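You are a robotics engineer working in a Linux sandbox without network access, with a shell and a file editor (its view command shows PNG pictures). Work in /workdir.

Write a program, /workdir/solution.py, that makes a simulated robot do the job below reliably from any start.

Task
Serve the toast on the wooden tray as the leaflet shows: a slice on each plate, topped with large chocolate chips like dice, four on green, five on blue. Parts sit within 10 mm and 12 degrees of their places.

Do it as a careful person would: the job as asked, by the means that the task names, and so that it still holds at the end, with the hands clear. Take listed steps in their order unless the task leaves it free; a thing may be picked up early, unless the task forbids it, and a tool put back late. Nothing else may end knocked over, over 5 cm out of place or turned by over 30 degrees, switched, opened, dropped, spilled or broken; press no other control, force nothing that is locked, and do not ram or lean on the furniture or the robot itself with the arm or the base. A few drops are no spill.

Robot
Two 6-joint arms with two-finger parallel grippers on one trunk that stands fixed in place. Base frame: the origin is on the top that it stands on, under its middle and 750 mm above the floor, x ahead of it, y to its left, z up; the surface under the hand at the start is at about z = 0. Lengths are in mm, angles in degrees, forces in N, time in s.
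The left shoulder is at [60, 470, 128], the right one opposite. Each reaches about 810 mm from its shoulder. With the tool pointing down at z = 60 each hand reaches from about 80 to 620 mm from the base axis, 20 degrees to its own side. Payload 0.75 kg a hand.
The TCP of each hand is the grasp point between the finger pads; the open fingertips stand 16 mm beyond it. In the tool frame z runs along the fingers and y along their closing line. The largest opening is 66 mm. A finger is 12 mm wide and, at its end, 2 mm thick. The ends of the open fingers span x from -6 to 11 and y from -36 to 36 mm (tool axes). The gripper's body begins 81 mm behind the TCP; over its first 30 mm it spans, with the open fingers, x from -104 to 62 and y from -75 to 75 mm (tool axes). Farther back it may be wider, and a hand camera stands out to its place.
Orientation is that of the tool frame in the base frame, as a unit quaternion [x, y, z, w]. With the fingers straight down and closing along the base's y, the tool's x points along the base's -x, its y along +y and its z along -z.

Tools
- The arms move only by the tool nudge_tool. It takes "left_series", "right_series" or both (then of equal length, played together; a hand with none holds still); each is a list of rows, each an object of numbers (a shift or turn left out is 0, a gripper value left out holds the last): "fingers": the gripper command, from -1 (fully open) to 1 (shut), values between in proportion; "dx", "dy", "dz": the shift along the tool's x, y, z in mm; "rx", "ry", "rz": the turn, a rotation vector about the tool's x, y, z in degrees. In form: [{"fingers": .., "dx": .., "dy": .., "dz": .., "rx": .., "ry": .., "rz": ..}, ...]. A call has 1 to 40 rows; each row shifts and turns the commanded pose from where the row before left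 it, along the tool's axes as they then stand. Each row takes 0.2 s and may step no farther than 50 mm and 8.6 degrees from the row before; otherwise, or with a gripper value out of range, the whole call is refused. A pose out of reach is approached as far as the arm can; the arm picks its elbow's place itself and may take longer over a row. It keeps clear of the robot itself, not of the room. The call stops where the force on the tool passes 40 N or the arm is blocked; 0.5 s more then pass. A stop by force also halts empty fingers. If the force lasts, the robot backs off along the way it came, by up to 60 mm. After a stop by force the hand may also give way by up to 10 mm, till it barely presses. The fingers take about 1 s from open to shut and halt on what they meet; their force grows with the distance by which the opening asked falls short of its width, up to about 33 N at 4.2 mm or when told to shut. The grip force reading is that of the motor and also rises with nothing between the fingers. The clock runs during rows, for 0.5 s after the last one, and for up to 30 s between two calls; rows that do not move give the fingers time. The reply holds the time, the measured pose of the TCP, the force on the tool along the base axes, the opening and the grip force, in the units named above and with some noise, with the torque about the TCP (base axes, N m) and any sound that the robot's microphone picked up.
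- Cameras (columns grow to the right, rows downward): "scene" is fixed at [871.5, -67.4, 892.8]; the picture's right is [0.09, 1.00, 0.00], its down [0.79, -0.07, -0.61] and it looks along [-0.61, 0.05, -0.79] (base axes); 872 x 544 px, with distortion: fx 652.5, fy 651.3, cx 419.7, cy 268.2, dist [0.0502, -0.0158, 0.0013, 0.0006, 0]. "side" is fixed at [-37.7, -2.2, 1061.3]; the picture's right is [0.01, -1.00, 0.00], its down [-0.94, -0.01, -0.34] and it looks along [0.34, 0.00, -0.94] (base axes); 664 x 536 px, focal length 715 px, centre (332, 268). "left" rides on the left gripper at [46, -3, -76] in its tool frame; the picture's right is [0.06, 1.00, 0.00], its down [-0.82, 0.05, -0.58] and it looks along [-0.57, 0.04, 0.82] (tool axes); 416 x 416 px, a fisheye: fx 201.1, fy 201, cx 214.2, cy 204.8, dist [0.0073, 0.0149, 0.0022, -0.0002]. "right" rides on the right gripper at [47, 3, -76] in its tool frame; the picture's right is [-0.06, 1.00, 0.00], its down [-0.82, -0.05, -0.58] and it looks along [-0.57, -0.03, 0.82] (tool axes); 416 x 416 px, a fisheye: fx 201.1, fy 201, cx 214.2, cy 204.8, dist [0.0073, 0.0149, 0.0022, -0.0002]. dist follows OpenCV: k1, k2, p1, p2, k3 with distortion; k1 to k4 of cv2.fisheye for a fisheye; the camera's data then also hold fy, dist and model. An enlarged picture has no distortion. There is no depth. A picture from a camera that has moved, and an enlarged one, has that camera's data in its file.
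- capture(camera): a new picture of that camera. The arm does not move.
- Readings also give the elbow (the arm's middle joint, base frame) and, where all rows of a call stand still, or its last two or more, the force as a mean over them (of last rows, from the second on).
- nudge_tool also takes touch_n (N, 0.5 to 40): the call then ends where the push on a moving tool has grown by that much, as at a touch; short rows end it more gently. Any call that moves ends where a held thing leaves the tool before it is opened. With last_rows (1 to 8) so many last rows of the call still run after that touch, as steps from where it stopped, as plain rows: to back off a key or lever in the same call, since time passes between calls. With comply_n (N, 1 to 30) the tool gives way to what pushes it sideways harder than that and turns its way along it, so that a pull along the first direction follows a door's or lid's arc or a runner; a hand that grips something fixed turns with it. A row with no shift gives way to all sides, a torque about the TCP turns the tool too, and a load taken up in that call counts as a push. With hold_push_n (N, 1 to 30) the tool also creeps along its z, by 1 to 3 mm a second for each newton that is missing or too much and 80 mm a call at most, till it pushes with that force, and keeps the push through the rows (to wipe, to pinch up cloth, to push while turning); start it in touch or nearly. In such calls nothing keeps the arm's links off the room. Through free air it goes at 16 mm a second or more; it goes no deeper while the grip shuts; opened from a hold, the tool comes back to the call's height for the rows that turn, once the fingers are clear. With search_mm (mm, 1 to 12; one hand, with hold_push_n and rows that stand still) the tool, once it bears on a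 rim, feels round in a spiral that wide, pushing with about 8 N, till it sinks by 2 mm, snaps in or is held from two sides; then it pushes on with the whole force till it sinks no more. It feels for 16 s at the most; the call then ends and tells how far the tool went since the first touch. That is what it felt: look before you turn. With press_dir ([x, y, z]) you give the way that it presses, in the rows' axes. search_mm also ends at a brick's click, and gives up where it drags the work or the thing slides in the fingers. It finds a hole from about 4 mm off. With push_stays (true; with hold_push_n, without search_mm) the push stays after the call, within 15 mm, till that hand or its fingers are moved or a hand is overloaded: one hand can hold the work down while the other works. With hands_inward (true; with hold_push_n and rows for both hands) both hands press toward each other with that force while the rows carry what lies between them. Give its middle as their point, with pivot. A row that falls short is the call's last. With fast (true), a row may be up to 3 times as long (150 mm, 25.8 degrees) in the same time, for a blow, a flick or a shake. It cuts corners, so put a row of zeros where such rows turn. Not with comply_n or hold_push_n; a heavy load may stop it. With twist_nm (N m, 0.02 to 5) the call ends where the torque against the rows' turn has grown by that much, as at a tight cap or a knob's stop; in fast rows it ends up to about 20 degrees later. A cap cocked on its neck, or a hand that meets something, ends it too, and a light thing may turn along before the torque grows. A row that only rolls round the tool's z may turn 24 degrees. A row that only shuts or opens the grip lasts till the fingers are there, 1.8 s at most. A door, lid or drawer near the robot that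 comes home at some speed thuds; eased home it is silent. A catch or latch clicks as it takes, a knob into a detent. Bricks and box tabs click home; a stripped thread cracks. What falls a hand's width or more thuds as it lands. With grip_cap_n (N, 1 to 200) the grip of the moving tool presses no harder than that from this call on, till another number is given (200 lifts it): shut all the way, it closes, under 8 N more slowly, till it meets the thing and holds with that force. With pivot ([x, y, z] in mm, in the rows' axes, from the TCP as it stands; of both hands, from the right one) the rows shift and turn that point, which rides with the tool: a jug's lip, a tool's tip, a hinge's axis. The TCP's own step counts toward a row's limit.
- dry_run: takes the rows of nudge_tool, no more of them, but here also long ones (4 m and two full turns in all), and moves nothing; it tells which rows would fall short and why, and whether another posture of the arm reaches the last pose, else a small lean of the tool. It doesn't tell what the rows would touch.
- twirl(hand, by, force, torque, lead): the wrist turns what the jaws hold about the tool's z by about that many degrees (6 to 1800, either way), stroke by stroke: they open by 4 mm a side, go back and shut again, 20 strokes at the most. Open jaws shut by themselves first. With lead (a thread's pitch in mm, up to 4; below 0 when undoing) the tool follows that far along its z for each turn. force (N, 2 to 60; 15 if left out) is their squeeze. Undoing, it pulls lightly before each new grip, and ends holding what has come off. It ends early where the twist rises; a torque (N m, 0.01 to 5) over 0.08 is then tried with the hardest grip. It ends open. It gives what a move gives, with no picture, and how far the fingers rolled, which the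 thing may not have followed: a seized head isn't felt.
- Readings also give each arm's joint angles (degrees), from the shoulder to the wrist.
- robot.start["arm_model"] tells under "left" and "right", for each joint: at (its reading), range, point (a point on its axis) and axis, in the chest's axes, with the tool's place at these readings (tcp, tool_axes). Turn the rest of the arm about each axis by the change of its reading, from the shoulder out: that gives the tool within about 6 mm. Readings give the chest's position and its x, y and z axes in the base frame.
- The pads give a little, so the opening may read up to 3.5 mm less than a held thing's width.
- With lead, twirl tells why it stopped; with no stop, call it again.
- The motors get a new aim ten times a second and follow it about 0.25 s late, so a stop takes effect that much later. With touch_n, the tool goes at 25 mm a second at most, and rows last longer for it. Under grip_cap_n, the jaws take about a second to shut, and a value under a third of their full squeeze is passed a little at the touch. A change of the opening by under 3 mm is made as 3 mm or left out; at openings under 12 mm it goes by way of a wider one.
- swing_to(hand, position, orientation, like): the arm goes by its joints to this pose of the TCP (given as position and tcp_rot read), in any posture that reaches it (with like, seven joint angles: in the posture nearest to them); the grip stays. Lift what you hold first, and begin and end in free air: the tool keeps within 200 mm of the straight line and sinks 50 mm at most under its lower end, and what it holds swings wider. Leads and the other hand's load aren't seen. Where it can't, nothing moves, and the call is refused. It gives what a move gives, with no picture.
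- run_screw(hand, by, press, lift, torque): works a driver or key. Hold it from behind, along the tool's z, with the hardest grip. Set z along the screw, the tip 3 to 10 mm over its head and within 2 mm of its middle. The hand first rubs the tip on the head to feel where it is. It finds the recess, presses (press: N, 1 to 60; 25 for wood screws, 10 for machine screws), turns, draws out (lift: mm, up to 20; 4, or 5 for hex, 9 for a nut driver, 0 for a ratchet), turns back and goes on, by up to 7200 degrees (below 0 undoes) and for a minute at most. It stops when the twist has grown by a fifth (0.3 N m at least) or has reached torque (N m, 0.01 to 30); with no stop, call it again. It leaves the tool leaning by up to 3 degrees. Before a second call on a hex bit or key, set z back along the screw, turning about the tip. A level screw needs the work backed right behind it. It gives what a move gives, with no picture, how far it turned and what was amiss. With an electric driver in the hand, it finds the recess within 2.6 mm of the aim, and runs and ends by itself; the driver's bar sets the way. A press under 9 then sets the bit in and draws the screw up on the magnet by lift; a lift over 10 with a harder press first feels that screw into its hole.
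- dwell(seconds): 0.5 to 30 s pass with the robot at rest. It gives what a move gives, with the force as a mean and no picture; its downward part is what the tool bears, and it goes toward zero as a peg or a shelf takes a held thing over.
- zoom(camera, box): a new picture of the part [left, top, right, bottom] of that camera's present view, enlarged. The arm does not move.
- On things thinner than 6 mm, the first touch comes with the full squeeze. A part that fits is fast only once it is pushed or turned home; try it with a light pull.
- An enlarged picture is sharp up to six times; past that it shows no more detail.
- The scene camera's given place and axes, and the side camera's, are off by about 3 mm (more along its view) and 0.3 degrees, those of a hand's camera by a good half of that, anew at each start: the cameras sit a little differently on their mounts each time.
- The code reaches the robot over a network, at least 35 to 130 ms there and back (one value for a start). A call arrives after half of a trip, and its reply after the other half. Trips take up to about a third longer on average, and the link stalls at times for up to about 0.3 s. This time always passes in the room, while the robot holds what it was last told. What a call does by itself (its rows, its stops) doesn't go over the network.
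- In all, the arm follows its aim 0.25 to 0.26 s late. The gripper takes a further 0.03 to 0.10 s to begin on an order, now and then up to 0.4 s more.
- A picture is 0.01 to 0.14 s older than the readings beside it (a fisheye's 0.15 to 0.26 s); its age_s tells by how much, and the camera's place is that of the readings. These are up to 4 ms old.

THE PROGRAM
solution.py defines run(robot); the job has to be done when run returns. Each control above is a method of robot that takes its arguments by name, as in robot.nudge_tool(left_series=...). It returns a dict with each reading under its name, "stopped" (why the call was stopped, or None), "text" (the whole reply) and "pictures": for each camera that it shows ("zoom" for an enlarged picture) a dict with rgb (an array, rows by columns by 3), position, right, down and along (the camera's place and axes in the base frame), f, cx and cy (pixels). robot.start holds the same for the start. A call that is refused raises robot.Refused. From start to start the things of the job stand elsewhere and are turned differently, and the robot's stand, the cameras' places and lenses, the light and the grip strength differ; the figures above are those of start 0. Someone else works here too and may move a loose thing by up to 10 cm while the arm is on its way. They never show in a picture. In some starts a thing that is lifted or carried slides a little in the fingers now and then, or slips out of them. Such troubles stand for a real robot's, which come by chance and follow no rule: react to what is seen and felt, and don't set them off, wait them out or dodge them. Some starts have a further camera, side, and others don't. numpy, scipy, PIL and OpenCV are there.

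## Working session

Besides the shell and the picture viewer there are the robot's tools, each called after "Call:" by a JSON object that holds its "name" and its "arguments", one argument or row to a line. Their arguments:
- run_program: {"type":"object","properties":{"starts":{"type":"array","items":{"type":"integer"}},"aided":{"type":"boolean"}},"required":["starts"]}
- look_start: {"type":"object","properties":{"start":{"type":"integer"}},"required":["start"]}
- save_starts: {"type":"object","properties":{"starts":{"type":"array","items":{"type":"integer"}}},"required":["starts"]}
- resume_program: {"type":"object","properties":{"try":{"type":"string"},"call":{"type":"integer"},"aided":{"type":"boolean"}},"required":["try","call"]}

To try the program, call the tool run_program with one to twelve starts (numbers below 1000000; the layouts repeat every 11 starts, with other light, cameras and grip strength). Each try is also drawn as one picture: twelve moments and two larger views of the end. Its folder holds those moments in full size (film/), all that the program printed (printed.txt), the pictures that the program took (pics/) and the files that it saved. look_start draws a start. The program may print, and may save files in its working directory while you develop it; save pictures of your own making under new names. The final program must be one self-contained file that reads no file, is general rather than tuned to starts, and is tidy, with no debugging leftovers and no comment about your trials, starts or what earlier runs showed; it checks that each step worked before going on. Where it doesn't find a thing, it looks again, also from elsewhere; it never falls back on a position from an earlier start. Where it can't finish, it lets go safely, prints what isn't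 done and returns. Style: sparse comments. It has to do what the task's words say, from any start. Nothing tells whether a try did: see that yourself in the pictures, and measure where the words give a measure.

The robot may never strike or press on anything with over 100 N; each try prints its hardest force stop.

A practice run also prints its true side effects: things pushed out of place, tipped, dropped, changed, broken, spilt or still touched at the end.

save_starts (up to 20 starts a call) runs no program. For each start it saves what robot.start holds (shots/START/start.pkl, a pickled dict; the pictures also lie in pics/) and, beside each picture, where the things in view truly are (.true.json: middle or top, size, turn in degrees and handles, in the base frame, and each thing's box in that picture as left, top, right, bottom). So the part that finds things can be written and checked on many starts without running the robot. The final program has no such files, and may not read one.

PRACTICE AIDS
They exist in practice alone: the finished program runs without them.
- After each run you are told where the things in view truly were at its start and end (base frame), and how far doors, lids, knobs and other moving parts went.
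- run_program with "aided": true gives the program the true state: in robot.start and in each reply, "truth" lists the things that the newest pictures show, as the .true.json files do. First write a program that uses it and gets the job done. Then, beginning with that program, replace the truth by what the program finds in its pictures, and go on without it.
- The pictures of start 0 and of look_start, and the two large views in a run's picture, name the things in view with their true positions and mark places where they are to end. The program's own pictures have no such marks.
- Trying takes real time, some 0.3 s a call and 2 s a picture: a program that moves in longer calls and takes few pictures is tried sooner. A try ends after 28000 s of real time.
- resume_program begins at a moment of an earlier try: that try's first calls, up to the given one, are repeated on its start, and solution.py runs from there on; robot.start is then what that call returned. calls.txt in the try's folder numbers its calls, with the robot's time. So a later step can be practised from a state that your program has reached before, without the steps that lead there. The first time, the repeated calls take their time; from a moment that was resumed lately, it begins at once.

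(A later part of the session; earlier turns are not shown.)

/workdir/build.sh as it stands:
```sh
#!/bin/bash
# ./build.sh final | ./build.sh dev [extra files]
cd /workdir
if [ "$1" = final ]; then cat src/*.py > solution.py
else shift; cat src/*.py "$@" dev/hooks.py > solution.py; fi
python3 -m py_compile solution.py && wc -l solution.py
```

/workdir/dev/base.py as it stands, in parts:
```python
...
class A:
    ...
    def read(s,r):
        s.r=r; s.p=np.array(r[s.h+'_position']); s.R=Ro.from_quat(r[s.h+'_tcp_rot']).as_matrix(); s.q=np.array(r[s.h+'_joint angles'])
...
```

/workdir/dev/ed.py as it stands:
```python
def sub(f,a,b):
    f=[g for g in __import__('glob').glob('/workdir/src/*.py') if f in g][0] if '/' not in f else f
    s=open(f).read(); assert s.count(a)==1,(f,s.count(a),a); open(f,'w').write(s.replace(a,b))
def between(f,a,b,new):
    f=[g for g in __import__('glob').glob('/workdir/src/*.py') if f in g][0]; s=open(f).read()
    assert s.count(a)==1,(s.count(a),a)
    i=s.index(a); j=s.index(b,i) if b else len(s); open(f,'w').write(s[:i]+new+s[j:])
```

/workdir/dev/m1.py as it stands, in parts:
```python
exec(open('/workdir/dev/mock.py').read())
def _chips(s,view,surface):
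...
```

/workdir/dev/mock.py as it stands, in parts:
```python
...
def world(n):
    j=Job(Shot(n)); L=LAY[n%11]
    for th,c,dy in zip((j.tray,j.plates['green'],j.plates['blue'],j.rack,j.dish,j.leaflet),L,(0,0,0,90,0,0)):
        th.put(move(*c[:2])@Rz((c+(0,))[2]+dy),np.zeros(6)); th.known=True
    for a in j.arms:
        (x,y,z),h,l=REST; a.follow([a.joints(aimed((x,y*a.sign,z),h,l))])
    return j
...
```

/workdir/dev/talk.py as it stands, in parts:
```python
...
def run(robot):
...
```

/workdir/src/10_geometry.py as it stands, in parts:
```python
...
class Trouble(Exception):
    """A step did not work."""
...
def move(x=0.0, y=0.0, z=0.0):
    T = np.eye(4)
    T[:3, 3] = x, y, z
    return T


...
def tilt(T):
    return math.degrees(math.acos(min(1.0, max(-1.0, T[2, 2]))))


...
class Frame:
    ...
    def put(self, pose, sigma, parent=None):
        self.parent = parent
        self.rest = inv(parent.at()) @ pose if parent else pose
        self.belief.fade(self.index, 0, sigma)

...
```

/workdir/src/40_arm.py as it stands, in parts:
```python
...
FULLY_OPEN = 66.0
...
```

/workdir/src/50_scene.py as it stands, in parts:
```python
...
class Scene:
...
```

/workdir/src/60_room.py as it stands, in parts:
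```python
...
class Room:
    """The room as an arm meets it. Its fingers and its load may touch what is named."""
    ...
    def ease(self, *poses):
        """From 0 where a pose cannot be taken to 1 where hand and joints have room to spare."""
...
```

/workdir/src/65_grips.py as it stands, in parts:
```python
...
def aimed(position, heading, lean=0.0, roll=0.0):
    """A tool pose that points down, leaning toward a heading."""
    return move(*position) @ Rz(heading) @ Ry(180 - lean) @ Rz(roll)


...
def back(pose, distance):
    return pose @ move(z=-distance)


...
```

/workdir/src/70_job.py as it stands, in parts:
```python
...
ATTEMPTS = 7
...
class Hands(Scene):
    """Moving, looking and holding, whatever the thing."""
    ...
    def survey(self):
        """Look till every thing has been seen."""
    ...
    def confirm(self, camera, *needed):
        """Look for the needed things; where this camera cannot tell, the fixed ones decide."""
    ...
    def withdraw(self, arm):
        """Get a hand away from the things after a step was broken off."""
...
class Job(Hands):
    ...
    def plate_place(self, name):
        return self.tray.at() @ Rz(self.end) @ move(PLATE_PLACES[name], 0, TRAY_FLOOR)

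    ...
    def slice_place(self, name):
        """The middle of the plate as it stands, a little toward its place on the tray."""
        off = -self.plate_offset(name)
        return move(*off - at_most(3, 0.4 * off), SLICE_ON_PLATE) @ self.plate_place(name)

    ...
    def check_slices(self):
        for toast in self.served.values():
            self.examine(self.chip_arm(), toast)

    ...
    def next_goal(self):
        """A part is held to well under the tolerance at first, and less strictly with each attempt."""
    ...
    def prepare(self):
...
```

```bash
cd /workdir && cat > dev/m3.py <<'E'
exec(open('/workdir/dev/mock.py').read())
Scene.chips_in=lambda s,v,t:([],None); Scene.sight_chips=lambda *a:None; Scene.sight_fingers=lambda s,v:None; Scene.view=lambda s,c:None; Hands.survey=lambda s:None
_g=Hands.go
def go(s,arm,pose,o=None):
    if hasattr(s,'on'): print(f'{arm.side[0]}{Room(s,arm,66).ease(pose):.2f}/{180-tilt(pose):.0f}/{pose[2,3]:.0f}',end=' ')
    try: _g(s,arm,pose,o)
    except Trouble: print('NOWAY',end=' ')
Hands.go=go
for n in (map(int,sys.argv[1:]) if sys.argv[1:] else range(11)):
    j=world(n); j.plates['green'].hues=[1]; j.plates['blue'].hues=[0]; j.prepare()
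    for (name,p),t in zip(j.plates.items(),j.rack.slices):
        p.put(j.plate_place(name),np.zeros(6)); t.put(j.slice_place(name),np.zeros(6)); t.known=True; j.served[name]=t
    j.on=1; print(n,end=': '); j.check_slices(); print()
E
python3 dev/m3.py
```

```text
0: r0.83/20/100 r0.83/20/100 r0.87/20/126 r0.85/0/93 r0.00/0/93 NOWAY r0.89/0/123 
1: r0.85/30/100 r0.85/30/100 r0.79/20/126 r0.89/0/93 r0.89/0/93 r0.93/0/123 
2: r0.84/10/97 r0.84/10/97 r0.90/10/126 r0.83/20/100 r0.83/20/100 r0.87/20/126 
3: r0.92/0/93 r0.87/30/160 r0.96/0/123 r0.86/10/97 r0.86/10/97 r0.92/10/126 
4: r0.93/0/93 r0.62/30/130 r0.96/0/123 r0.83/10/97 r0.83/10/97 r0.88/10/126 
5: r0.85/10/97 r0.60/0/93 r0.91/10/126 r0.81/10/97 r0.81/10/97 r0.84/10/126 
6: r0.84/0/93 r0.67/0/93 r0.88/0/123 r0.79/10/97 r0.79/10/97 r0.82/10/126 
7: r0.85/10/97 r0.85/10/97 r0.90/10/126 r0.84/20/100 r0.84/20/100 r0.90/20/126 
8: r0.83/20/100 r0.83/20/100 r0.88/20/126 r0.93/0/93 r0.93/0/93 r0.97/0/123 
9: r0.82/20/100 r0.82/20/100 r0.86/20/126 r0.92/0/93 r0.92/0/93 r0.96/0/123 
10: r0.86/20/100 r0.86/20/100 r0.92/20/126 r0.90/0/93 r0.73/30/160 r0.95/0/123 
```

```bash
cd /workdir && python3 - <<'E'
exec(open('/workdir/dev/ed.py').read())
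between('70_',"        poses = {lean + more:","        view = self.confirm(arm.camera, surface)",'''        poses = [(back(aimed(middle, heading + aside, lean) @ move(*offset), more),
                  0.98 ** (lean + more + abs(aside))) for aside, lean, more in
                 itertools.product((0, -35, 35), (0, 10, 20, 30), (0, 35, 70))]
        self.go(arm, max(poses, key=lambda pair: room.ease(pair[0]) * pair[1])[0], FULLY_OPEN)
''')
between('70_',"    def work(self):","def run(robot):",'''    def attempt(self, text, step):
        try:
            step()
            return True
        except (Trouble, self.robot.Refused) as trouble:
            print(f'{text}: {trouble}; looking again')
        for arm in self.arms:
            with contextlib.suppress(Trouble):
                self.withdraw(arm)
        self.survey()
        return False

    def work(self):
        goal = self.next_goal()
        while goal:
            self.attempts[goal.text] += 1
            if self.attempts[goal.text] > ATTEMPTS:
                raise Trouble(f'no success with: {goal.text}')
            self.attempt(goal.text, goal.step)
            if not any(arm.load for arm in self.arms):
                goal = self.next_goal()

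    def serve(self):
        self.prepare()
        while self.next_goal():
            self.work()
            if not any(self.attempt('last check', self.check_slices) for _ in range(3)):
                raise Trouble('the last check could not be made')


''')
E
python3 dev/m3.py 0 4 5; ./build.sh dev dev/talk.py dev/xslip.py
```

```text
0: r0.83/20/100 r0.83/20/100 r0.87/20/126 r0.85/0/93 r0.84/10/97 r0.89/0/123 
4: r0.93/0/93 r0.84/0/93 r0.96/0/123 r0.83/10/97 r0.83/10/97 r0.88/10/126 
5: r0.85/10/97 r0.60/0/93 r0.91/10/126 r0.81/10/97 r0.81/10/97 r0.84/10/126 
2078 solution.py
```

Call:
{"name": "run_program", "arguments": {
  "starts": [39,40,33,34,35,32],
  "aided": true
}}

```text
start 39: the program ran to its end; ended at 325 s after 203 calls; force stops 0; side effects: none; picture: runs/046_start39/film.png
truly, at the start (base frame, mm): wooden tray middle [274.0, -12.0, 9.0], turned 1.0 degrees; green plate middle [163.0, 277.0, 10.0], turned 115.0 degrees; toast slice middle [431.0, 204.0, 67.0], turned -94.0 degrees; large chocolate chip middle [498.0, -424.0, 10.0], turned -79.0 degrees; large chocolate chip middle [526.0, -394.0, 10.0], turned -32.0 degrees; large chocolate chip middle [519.0, -353.0, 10.0], turned 15.0 degrees; large chocolate chip middle [484.0, -333.0, 10.0], turned 62.0 degrees; blue plate middle [263.0, -298.0, 10.0], turned -131.0 degrees; toast slice middle [483.0, 200.0, 67.0], turned -94.0 degrees; large chocolate chip middle [446.0, -348.0, 10.0], turned 109.0 degrees; large chocolate chip middle [434.0, -387.0, 10.0], turned 156.0 degrees; large chocolate chip middle [457.0, -421.0, 10.0], turned -157.0 degrees; large chocolate chip middle [495.0, -388.0, 10.0], turned -110.0 degrees; large chocolate chip middle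 [465.0, -372.0, 10.0], turned -63.0 degrees; wide yellow dish middle [481.0, -380.0, 16.0], turned -79.0 degrees; wooden toast stand middle [457.0, 202.0, 28.0], turned -94.0 degrees
truly, at the end (base frame, mm): wooden tray middle [274.0, -12.0, 9.0], turned 1.0 degrees; green plate middle [194.0, -15.0, 15.0], turned 137.0 degrees; toast slice middle [215.0, 30.0, 29.0], turned -178.0 degrees; large chocolate chip middle [498.0, -424.0, 10.0], turned -79.0 degrees; large chocolate chip middle [526.0, -394.0, 10.0], turned -32.0 degrees; large chocolate chip middle [519.0, -353.0, 10.0], turned 15.0 degrees; large chocolate chip middle [484.0, -333.0, 10.0], turned 62.0 degrees; blue plate middle [354.0, -10.0, 15.0], turned -117.0 degrees; toast slice middle [483.0, 200.0, 67.0], turned -94.0 degrees; large chocolate chip middle [446.0, -348.0, 10.0], turned 109.0 degrees; large chocolate chip middle [434.0, -387.0, 10.0], turned 156.0 degrees; large chocolate chip middle [457.0, -421.0, 10.0], turned -157.0 degrees; large chocolate chip middle [495.0, -388.0, 10.0], turned -110.0 degrees; large chocolate chip middle [465.0, -372.0, 10.0], turned -63.0 degrees; wide yellow dish middle [481.0, -380.0, 16.0], turned -79.0 degrees; wooden toast stand middle [457.0, 202.0, 28.0], turned -94.0 degrees
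DROP 38 green plate [162. 281.  50.] op 0.0 ([167.0, 280.0, 10.0], 0)
green plate on the tray: left; looking again
DROP 156 slice [215. -27. 124.] op 10.7 ([215.0, 30.0, 29.0], 173)
slice on the green plate: left; looking again
Stopped: not found: slice
Not done: slice on the green plate, slice on the blue plate
calls 203 pics 73 time 324.6

start 40: the program ran to its end; ended at 364 s after 237 calls; force stops 0; side effects: none; picture: runs/046_start40/film.png
truly, at the start (base frame, mm): wooden tray middle [286.0, 20.0, 9.0], turned 174.0 degrees; green plate middle [214.0, 306.0, 10.0], turned 174.0 degrees; toast slice middle [377.0, 262.0, 67.0], turned -84.0 degrees; large chocolate chip middle [458.0, -332.0, 10.0], turned -89.0 degrees; large chocolate chip middle [490.0, -307.0, 10.0], turned -42.0 degrees; large chocolate chip middle [491.0, -266.0, 10.0], turned 5.0 degrees; large chocolate chip middle [459.0, -240.0, 10.0], turned 52.0 degrees; blue plate middle [147.0, -254.0, 10.0], turned 90.0 degrees; toast slice middle [428.0, 268.0, 67.0], turned -84.0 degrees; large chocolate chip middle [419.0, -249.0, 10.0], turned 99.0 degrees; large chocolate chip middle [401.0, -286.0, 10.0], turned 146.0 degrees; large chocolate chip middle [418.0, -323.0, 10.0], turned -167.0 degrees; large chocolate chip middle [461.0, -296.0, 10.0], turned -120.0 degrees; large chocolate chip middle [434.0, -276.0, 10.0], turned -73.0 degrees; wide yellow dish middle [448.0, -286.0, 16.0], turned -89.0 degrees; wooden toast stand middle [403.0, 265.0, 28.0], turned -84.0 degrees
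truly, at the end (base frame, mm): wooden tray middle [286.0, 20.0, 9.0], turned 173.0 degrees; green plate middle [205.0, 32.0, 15.0], turned 168.0 degrees; toast slice middle [377.0, 262.0, 67.0], turned -84.0 degrees; large chocolate chip middle [458.0, -332.0, 10.0], turned -89.0 degrees; large chocolate chip middle [490.0, -307.0, 10.0], turned -42.0 degrees; large chocolate chip middle [491.0, -266.0, 10.0], turned 5.0 degrees; large chocolate chip middle [459.0, -240.0, 10.0], turned 52.0 degrees; blue plate middle [366.0, 10.0, 15.0], turned 60.0 degrees; toast slice middle [282.0, 130.0, 19.0], turned -120.0 degrees; large chocolate chip middle [419.0, -249.0, 10.0], turned 99.0 degrees; large chocolate chip middle [401.0, -286.0, 10.0], turned 146.0 degrees; large chocolate chip middle [418.0, -323.0, 10.0], turned -167.0 degrees; large chocolate chip middle [461.0, -296.0, 10.0], turned -120.0 degrees; large chocolate chip middle [434.0, -276.0, 10.0], turned -73.0 degrees; wooden toast stand middle [403.0, 265.0, 28.0], turned -84.0 degrees; wide yellow dish middle [448.0, -286.0, 16.0], turned -89.0 degrees
DROP 36 green plate [217. 313.  36.] op 0.0 ([206.0, 301.0, 10.0], 0)
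green plate on the tray: left; looking again
SOUND 187 heard: thud
DROP 191 slice [310.  77. 181.] op 10.6 ([282.0, 130.0, 19.0], 164)
slice on the green plate: left; looking again
Stopped: not found: slice
Not done: slice on the green plate, slice on the blue plate
calls 237 pics 69 time 363.6

start 33: the program ran to its end; ended at 473 s after 276 calls; force stops 0; side effects: none; picture: runs/046_start33/film.png
truly, at the start (base frame, mm): wooden tray middle [255.0, 17.0, 9.0], turned 22.0 degrees; green plate middle [122.0, 290.0, 10.0], turned 72.0 degrees; toast slice middle [349.0, 329.0, 67.0], turned -109.0 degrees; large chocolate chip middle [478.0, -306.0, 10.0], turned -107.0 degrees; large chocolate chip middle [516.0, -292.0, 10.0], turned -60.0 degrees; large chocolate chip middle [529.0, -254.0, 10.0], turned -13.0 degrees; large chocolate chip middle [507.0, -219.0, 10.0], turned 34.0 degrees; blue plate middle [201.0, -276.0, 10.0], turned 52.0 degrees; toast slice middle [398.0, 312.0, 67.0], turned -109.0 degrees; large chocolate chip middle [466.0, -215.0, 10.0], turned 81.0 degrees; large chocolate chip middle [438.0, -244.0, 10.0], turned 128.0 degrees; large chocolate chip middle [443.0, -285.0, 10.0], turned 175.0 degrees; large chocolate chip middle [492.0, -273.0, 10.0], turned -138.0 degrees; large chocolate chip middle [472.0, -246.0, 10.0], turned -91.0 degrees; leaflet middle [569.0, 83.0, 133.0], turned -91.0 degrees; wide yellow dish middle [482.0, -259.0, 16.0], turned -107.0 degrees
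truly, at the end (base frame, mm): wooden tray middle [255.0, 17.0, 9.0], turned 21.0 degrees; green plate middle [331.0, 46.0, 15.0], turned -71.0 degrees; toast slice middle [198.0, 225.0, 6.0], turned -82.0 degrees; large chocolate chip middle [478.0, -306.0, 10.0], turned -107.0 degrees; large chocolate chip middle [516.0, -292.0, 10.0], turned -60.0 degrees; large chocolate chip middle [529.0, -254.0, 10.0], turned -13.0 degrees; large chocolate chip middle [507.0, -219.0, 10.0], turned 34.0 degrees; blue plate middle [178.0, -14.0, 15.0], turned -127.0 degrees; toast slice middle [398.0, 312.0, 67.0], turned -109.0 degrees; large chocolate chip middle [466.0, -215.0, 10.0], turned 81.0 degrees; large chocolate chip middle [438.0, -244.0, 10.0], turned 128.0 degrees; large chocolate chip middle [443.0, -285.0, 10.0], turned 175.0 degrees; large chocolate chip middle [492.0, -273.0, 10.0], turned -138.0 degrees; large chocolate chip middle [472.0, -246.0, 10.0], turned -91.0 degrees; wooden toast stand middle [373.0, 320.0, 28.0], turned -109.0 degrees; wide yellow dish middle [482.0, -259.0, 16.0], turned -107.0 degrees
SOUND 46 heard: thud
DROP 50 green plate [244. 162. 309.] op 0.0 ([251.0, 41.0, 16.0], 1)
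green plate on the tray: left; looking again
SOUND 160 heard: thud
DROP 164 slice [373. 275. 250.] op 9.2 ([398.0, 312.0, 67.0], 90)
slice on the green plate: left; looking again
slice on the green plate: the slice cannot be reached; looking again
slice on the green plate: the slice cannot be reached; looking again
slice on the green plate: the slice cannot be reached; looking again
slice on the green plate: the slice cannot be reached; looking again
slice on the green plate: the slice cannot be reached; looking again
slice on the green plate: the slice cannot be reached; looking again
Stopped: no success with: slice on the green plate
Not done: slice on the green plate, slice on the blue plate
calls 276 pics 83 time 473.3

start 34: the program ran to its end; ended at 615 s after 361 calls; force stops 0; side effects: none; picture: runs/046_start34/film.png
truly, at the start (base frame, mm): wooden tray middle [281.0, 12.0, 9.0], turned 83.0 degrees; green plate middle [158.0, 305.0, 10.0], turned 86.0 degrees; toast slice middle [351.0, 328.0, 67.0], turned -94.0 degrees; large chocolate chip middle [567.0, -281.0, 10.0], turned -52.0 degrees; large chocolate chip middle [578.0, -242.0, 10.0], turned -5.0 degrees; large chocolate chip middle [553.0, -209.0, 10.0], turned 42.0 degrees; large chocolate chip middle [512.0, -208.0, 10.0], turned 89.0 degrees; blue plate middle [148.0, -307.0, 10.0], turned -19.0 degrees; toast slice middle [403.0, 325.0, 67.0], turned -94.0 degrees; large chocolate chip middle [486.0, -239.0, 10.0], turned 136.0 degrees; large chocolate chip middle [494.0, -279.0, 10.0], turned -177.0 degrees; large chocolate chip middle [530.0, -298.0, 10.0], turned -130.0 degrees; large chocolate chip middle [548.0, -251.0, 10.0], turned -83.0 degrees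; large chocolate chip middle [514.0, -251.0, 10.0], turned -36.0 degrees; leaflet middle [569.0, 142.0, 133.0], turned -92.0 degrees; wooden toast stand middle [377.0, 326.0, 28.0], turned -94.0 degrees
truly, at the end (base frame, mm): wooden tray middle [281.0, 12.0, 9.0], turned 83.0 degrees; green plate middle [291.0, 92.0, 15.0], turned -84.0 degrees; toast slice middle [263.0, 321.0, 6.0], turned -91.0 degrees; large chocolate chip middle [567.0, -281.0, 10.0], turned -52.0 degrees; large chocolate chip middle [578.0, -242.0, 10.0], turned -5.0 degrees; large chocolate chip middle [553.0, -209.0, 10.0], turned 42.0 degrees; large chocolate chip middle [512.0, -208.0, 10.0], turned 89.0 degrees; blue plate middle [272.0, -68.0, 15.0], turned -38.0 degrees; toast slice middle [298.0, 92.0, 23.0], turned -96.0 degrees; large chocolate chip middle [486.0, -239.0, 10.0], turned 136.0 degrees; large chocolate chip middle [494.0, -279.0, 10.0], turned -177.0 degrees; large chocolate chip middle [530.0, -298.0, 10.0], turned -130.0 degrees; large chocolate chip middle [548.0, -251.0, 10.0], turned -83.0 degrees; large chocolate chip middle [514.0, -251.0, 10.0], turned -36.0 degrees; wooden toast stand middle [372.0, 327.0, 28.0], turned -93.0 degrees; wide yellow dish middle [531.0, -251.0, 16.0], turned -52.0 degrees
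DROP 39 green plate [153. 304.  37.] op 0.0 ([163.0, 309.0, 10.0], 0)
green plate on the tray: left; looking again
DROP 150 slice [404. 326. 104.] op 9.6 ([403.0, 322.0, 67.0], 90)
slice on the green plate: left; looking again
STOPPED 224 stopped in row 6 (left hand): the held thing left the tool; the commanded pose is now the measured one
slice on the blue plate: stopped in row 6 (left hand): the held thing left the tool; the commanded pose is now the measured one; looking again
DROP 263 slice [359. 291. 178.] op 10.7 ([263.0, 321.0, 6.0], 180)
slice on the blue plate: left; looking again
slice on the blue plate: the slice cannot be reached; looking again
slice on the blue plate: the slice cannot be reached; looking again
slice on the blue plate: the slice cannot be reached; looking again
slice on the blue plate: the slice cannot be reached; looking again
slice on the blue plate: the slice cannot be reached; looking again
Stopped: no success with: slice on the blue plate
Not done: slice on the blue plate
calls 361 pics 98 time 615.3

start 35: the program ran to its end; ended at 389 s after 232 calls; force stops 0; side effects: none; picture: runs/046_start35/film.png
truly, at the start (base frame, mm): wooden tray middle [287.0, 28.0, 9.0], turned 177.0 degrees; green plate middle [172.0, 271.0, 10.0], turned -28.0 degrees; toast slice middle [374.0, 240.0, 67.0], turned -90.0 degrees; large chocolate chip middle [486.0, -421.0, 10.0], turned -115.0 degrees; large chocolate chip middle [526.0, -413.0, 10.0], turned -68.0 degrees; large chocolate chip middle [544.0, -376.0, 10.0], turned -21.0 degrees; large chocolate chip middle [527.0, -339.0, 10.0], turned 26.0 degrees; blue plate middle [150.0, -197.0, 10.0], turned 11.0 degrees; toast slice middle [426.0, 239.0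, 67.0], turned -90.0 degrees; large chocolate chip middle [487.0, -329.0, 10.0], turned 73.0 degrees; large chocolate chip middle [455.0, -354.0, 10.0], turned 120.0 degrees; large chocolate chip middle [454.0, -395.0, 10.0], turned 167.0 degrees; large chocolate chip middle [504.0, -390.0, 10.0], turned -146.0 degrees; large chocolate chip middle [489.0, -360.0, 10.0], turned -99.0 degrees; wooden toast stand middle [400.0, 239.0, 28.0], turned -90.0 degrees; wide yellow dish middle [497.0, -375.0, 16.0], turned -115.0 degrees
truly, at the end (base frame, mm): wooden tray middle [286.0, 27.0, 9.0], turned 177.0 degrees; green plate middle [367.0, 21.0, 15.0], turned -60.0 degrees; toast slice middle [374.0, 240.0, 67.0], turned -90.0 degrees; large chocolate chip middle [486.0, -421.0, 10.0], turned -115.0 degrees; large chocolate chip middle [526.0, -413.0, 10.0], turned -68.0 degrees; large chocolate chip middle [544.0, -376.0, 10.0], turned -21.0 degrees; large chocolate chip middle [527.0, -339.0, 10.0], turned 26.0 degrees; blue plate middle [207.0, 32.0, 15.0], turned -5.0 degrees; toast slice middle [492.0, 135.0, 15.0], turned -154.0 degrees; large chocolate chip middle [487.0, -329.0, 10.0], turned 73.0 degrees; large chocolate chip middle [455.0, -354.0, 10.0], turned 120.0 degrees; large chocolate chip middle [454.0, -395.0, 10.0], turned 167.0 degrees; large chocolate chip middle [504.0, -390.0, 10.0], turned -146.0 degrees; large chocolate chip middle [489.0, -360.0, 10.0], turned -99.0 degrees; wide yellow dish middle [497.0, -375.0, 16.0], turned -115.0 degrees; wooden toast stand middle [399.0, 241.0, 28.0], turned -90.0 degrees
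DROP 38 green plate [251. 139.  70.] op 0.0 ([236.0, 208.0, 10.0], 0)
green plate on the tray: left; looking again
blue plate on the tray: the blue plate has moved; looking again
SOUND 182 heard: thud
DROP 186 slice [420. 114. 184.] op 8.9 ([374.0, 240.0, 67.0], 90)
slice on the green plate: left; looking again
Stopped: not found: slice
Not done: slice on the green plate, slice on the blue plate
calls 232 pics 69 time 388.9

start 32: the program ran to its end; ended at 447 s after 278 calls; force stops 0; side effects: none; picture: runs/046_start32/film.png
truly, at the start (base frame, mm): wooden tray middle [266.0, -14.0, 9.0], turned 21.0 degrees; green plate middle [173.0, 266.0, 10.0], turned -68.0 degrees; toast slice middle [408.0, 273.0, 67.0], turned -107.0 degrees; large chocolate chip middle [487.0, -388.0, 10.0], turned -119.0 degrees; large chocolate chip middle [527.0, -382.0, 10.0], turned -72.0 degrees; large chocolate chip middle [548.0, -347.0, 10.0], turned -25.0 degrees; large chocolate chip middle [534.0, -309.0, 10.0], turned 22.0 degrees; blue plate middle [243.0, -429.0, 10.0], turned -146.0 degrees; toast slice middle [458.0, 258.0, 67.0], turned -107.0 degrees; large chocolate chip middle [495.0, -296.0, 10.0], turned 69.0 degrees; large chocolate chip middle [461.0, -319.0, 10.0], turned 116.0 degrees; large chocolate chip middle [457.0, -360.0, 10.0], turned 163.0 degrees; large chocolate chip middle [507.0, -359.0, 10.0], turned -150.0 degrees; large chocolate chip middle [494.0, -328.0, 10.0], turned -103.0 degrees; wide yellow dish middle [501.0, -343.0, 16.0], turned -119.0 degrees; leaflet middle [628.0, 9.0, 133.0], turned -91.0 degrees
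truly, at the end (base frame, mm): wooden tray middle [266.0, -14.0, 9.0], turned 21.0 degrees; green plate middle [338.0, 13.0, 15.0], turned -87.0 degrees; toast slice middle [364.0, 41.0, 28.0], turned 63.0 degrees; large chocolate chip middle [487.0, -388.0, 10.0], turned -119.0 degrees; large chocolate chip middle [527.0, -382.0, 10.0], turned -72.0 degrees; large chocolate chip middle [548.0, -347.0, 10.0], turned -25.0 degrees; large chocolate chip middle [534.0, -309.0, 10.0], turned 22.0 degrees; blue plate middle [191.0, -42.0, 15.0], turned 86.0 degrees; toast slice middle [458.0, 258.0, 67.0], turned -107.0 degrees; large chocolate chip middle [495.0, -296.0, 10.0], turned 69.0 degrees; large chocolate chip middle [461.0, -319.0, 10.0], turned 116.0 degrees; large chocolate chip middle [457.0, -360.0, 10.0], turned 163.0 degrees; large chocolate chip middle [507.0, -359.0, 10.0], turned -150.0 degrees; large chocolate chip middle [494.0, -328.0, 10.0], turned -103.0 degrees; wooden toast stand middle [433.0, 266.0, 28.0], turned -107.0 degrees; wide yellow dish middle [501.0, -343.0, 16.0], turned -119.0 degrees
DROP 38 green plate [169. 264.  66.] op 0.0 ([169.0, 268.0, 10.0], 0)
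green plate on the tray: left; looking again
SOUND 156 heard: thud
DROP 160 slice [420. 198. 183.] op 11.8 ([458.0, 258.0, 67.0], 90)
slice on the green plate: left; looking again
slice on the green plate: the slice cannot be reached; looking again
slice on the green plate: the slice cannot be reached; looking again
slice on the green plate: the slice cannot be reached; looking again
slice on the green plate: the slice cannot be reached; looking again
slice on the green plate: the slice cannot be reached; looking again
slice on the green plate: the slice cannot be reached; looking again
Stopped: no success with: slice on the green plate
Not done: slice on the green plate, slice on the blue plate
calls 278 pics 79 time 446.5
```

```bash
cd /workdir && cat build.sh && wc -l src/*.py
```

```text
#!/bin/bash
# ./build.sh final | ./build.sh dev [extra files]
cd /workdir
if [ "$1" = final ]; then cat src/*.py > solution.py
else shift; cat src/*.py "$@" dev/hooks.py > solution.py; fi
python3 -m py_compile solution.py && wc -l solution.py
  180 src/10_geometry.py
  172 src/20_things.py
  283 src/30_vision.py
  245 src/40_arm.py
  193 src/50_scene.py
  111 src/60_room.py
   85 src/65_grips.py
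  657 src/70_job.py
 1926 total
```

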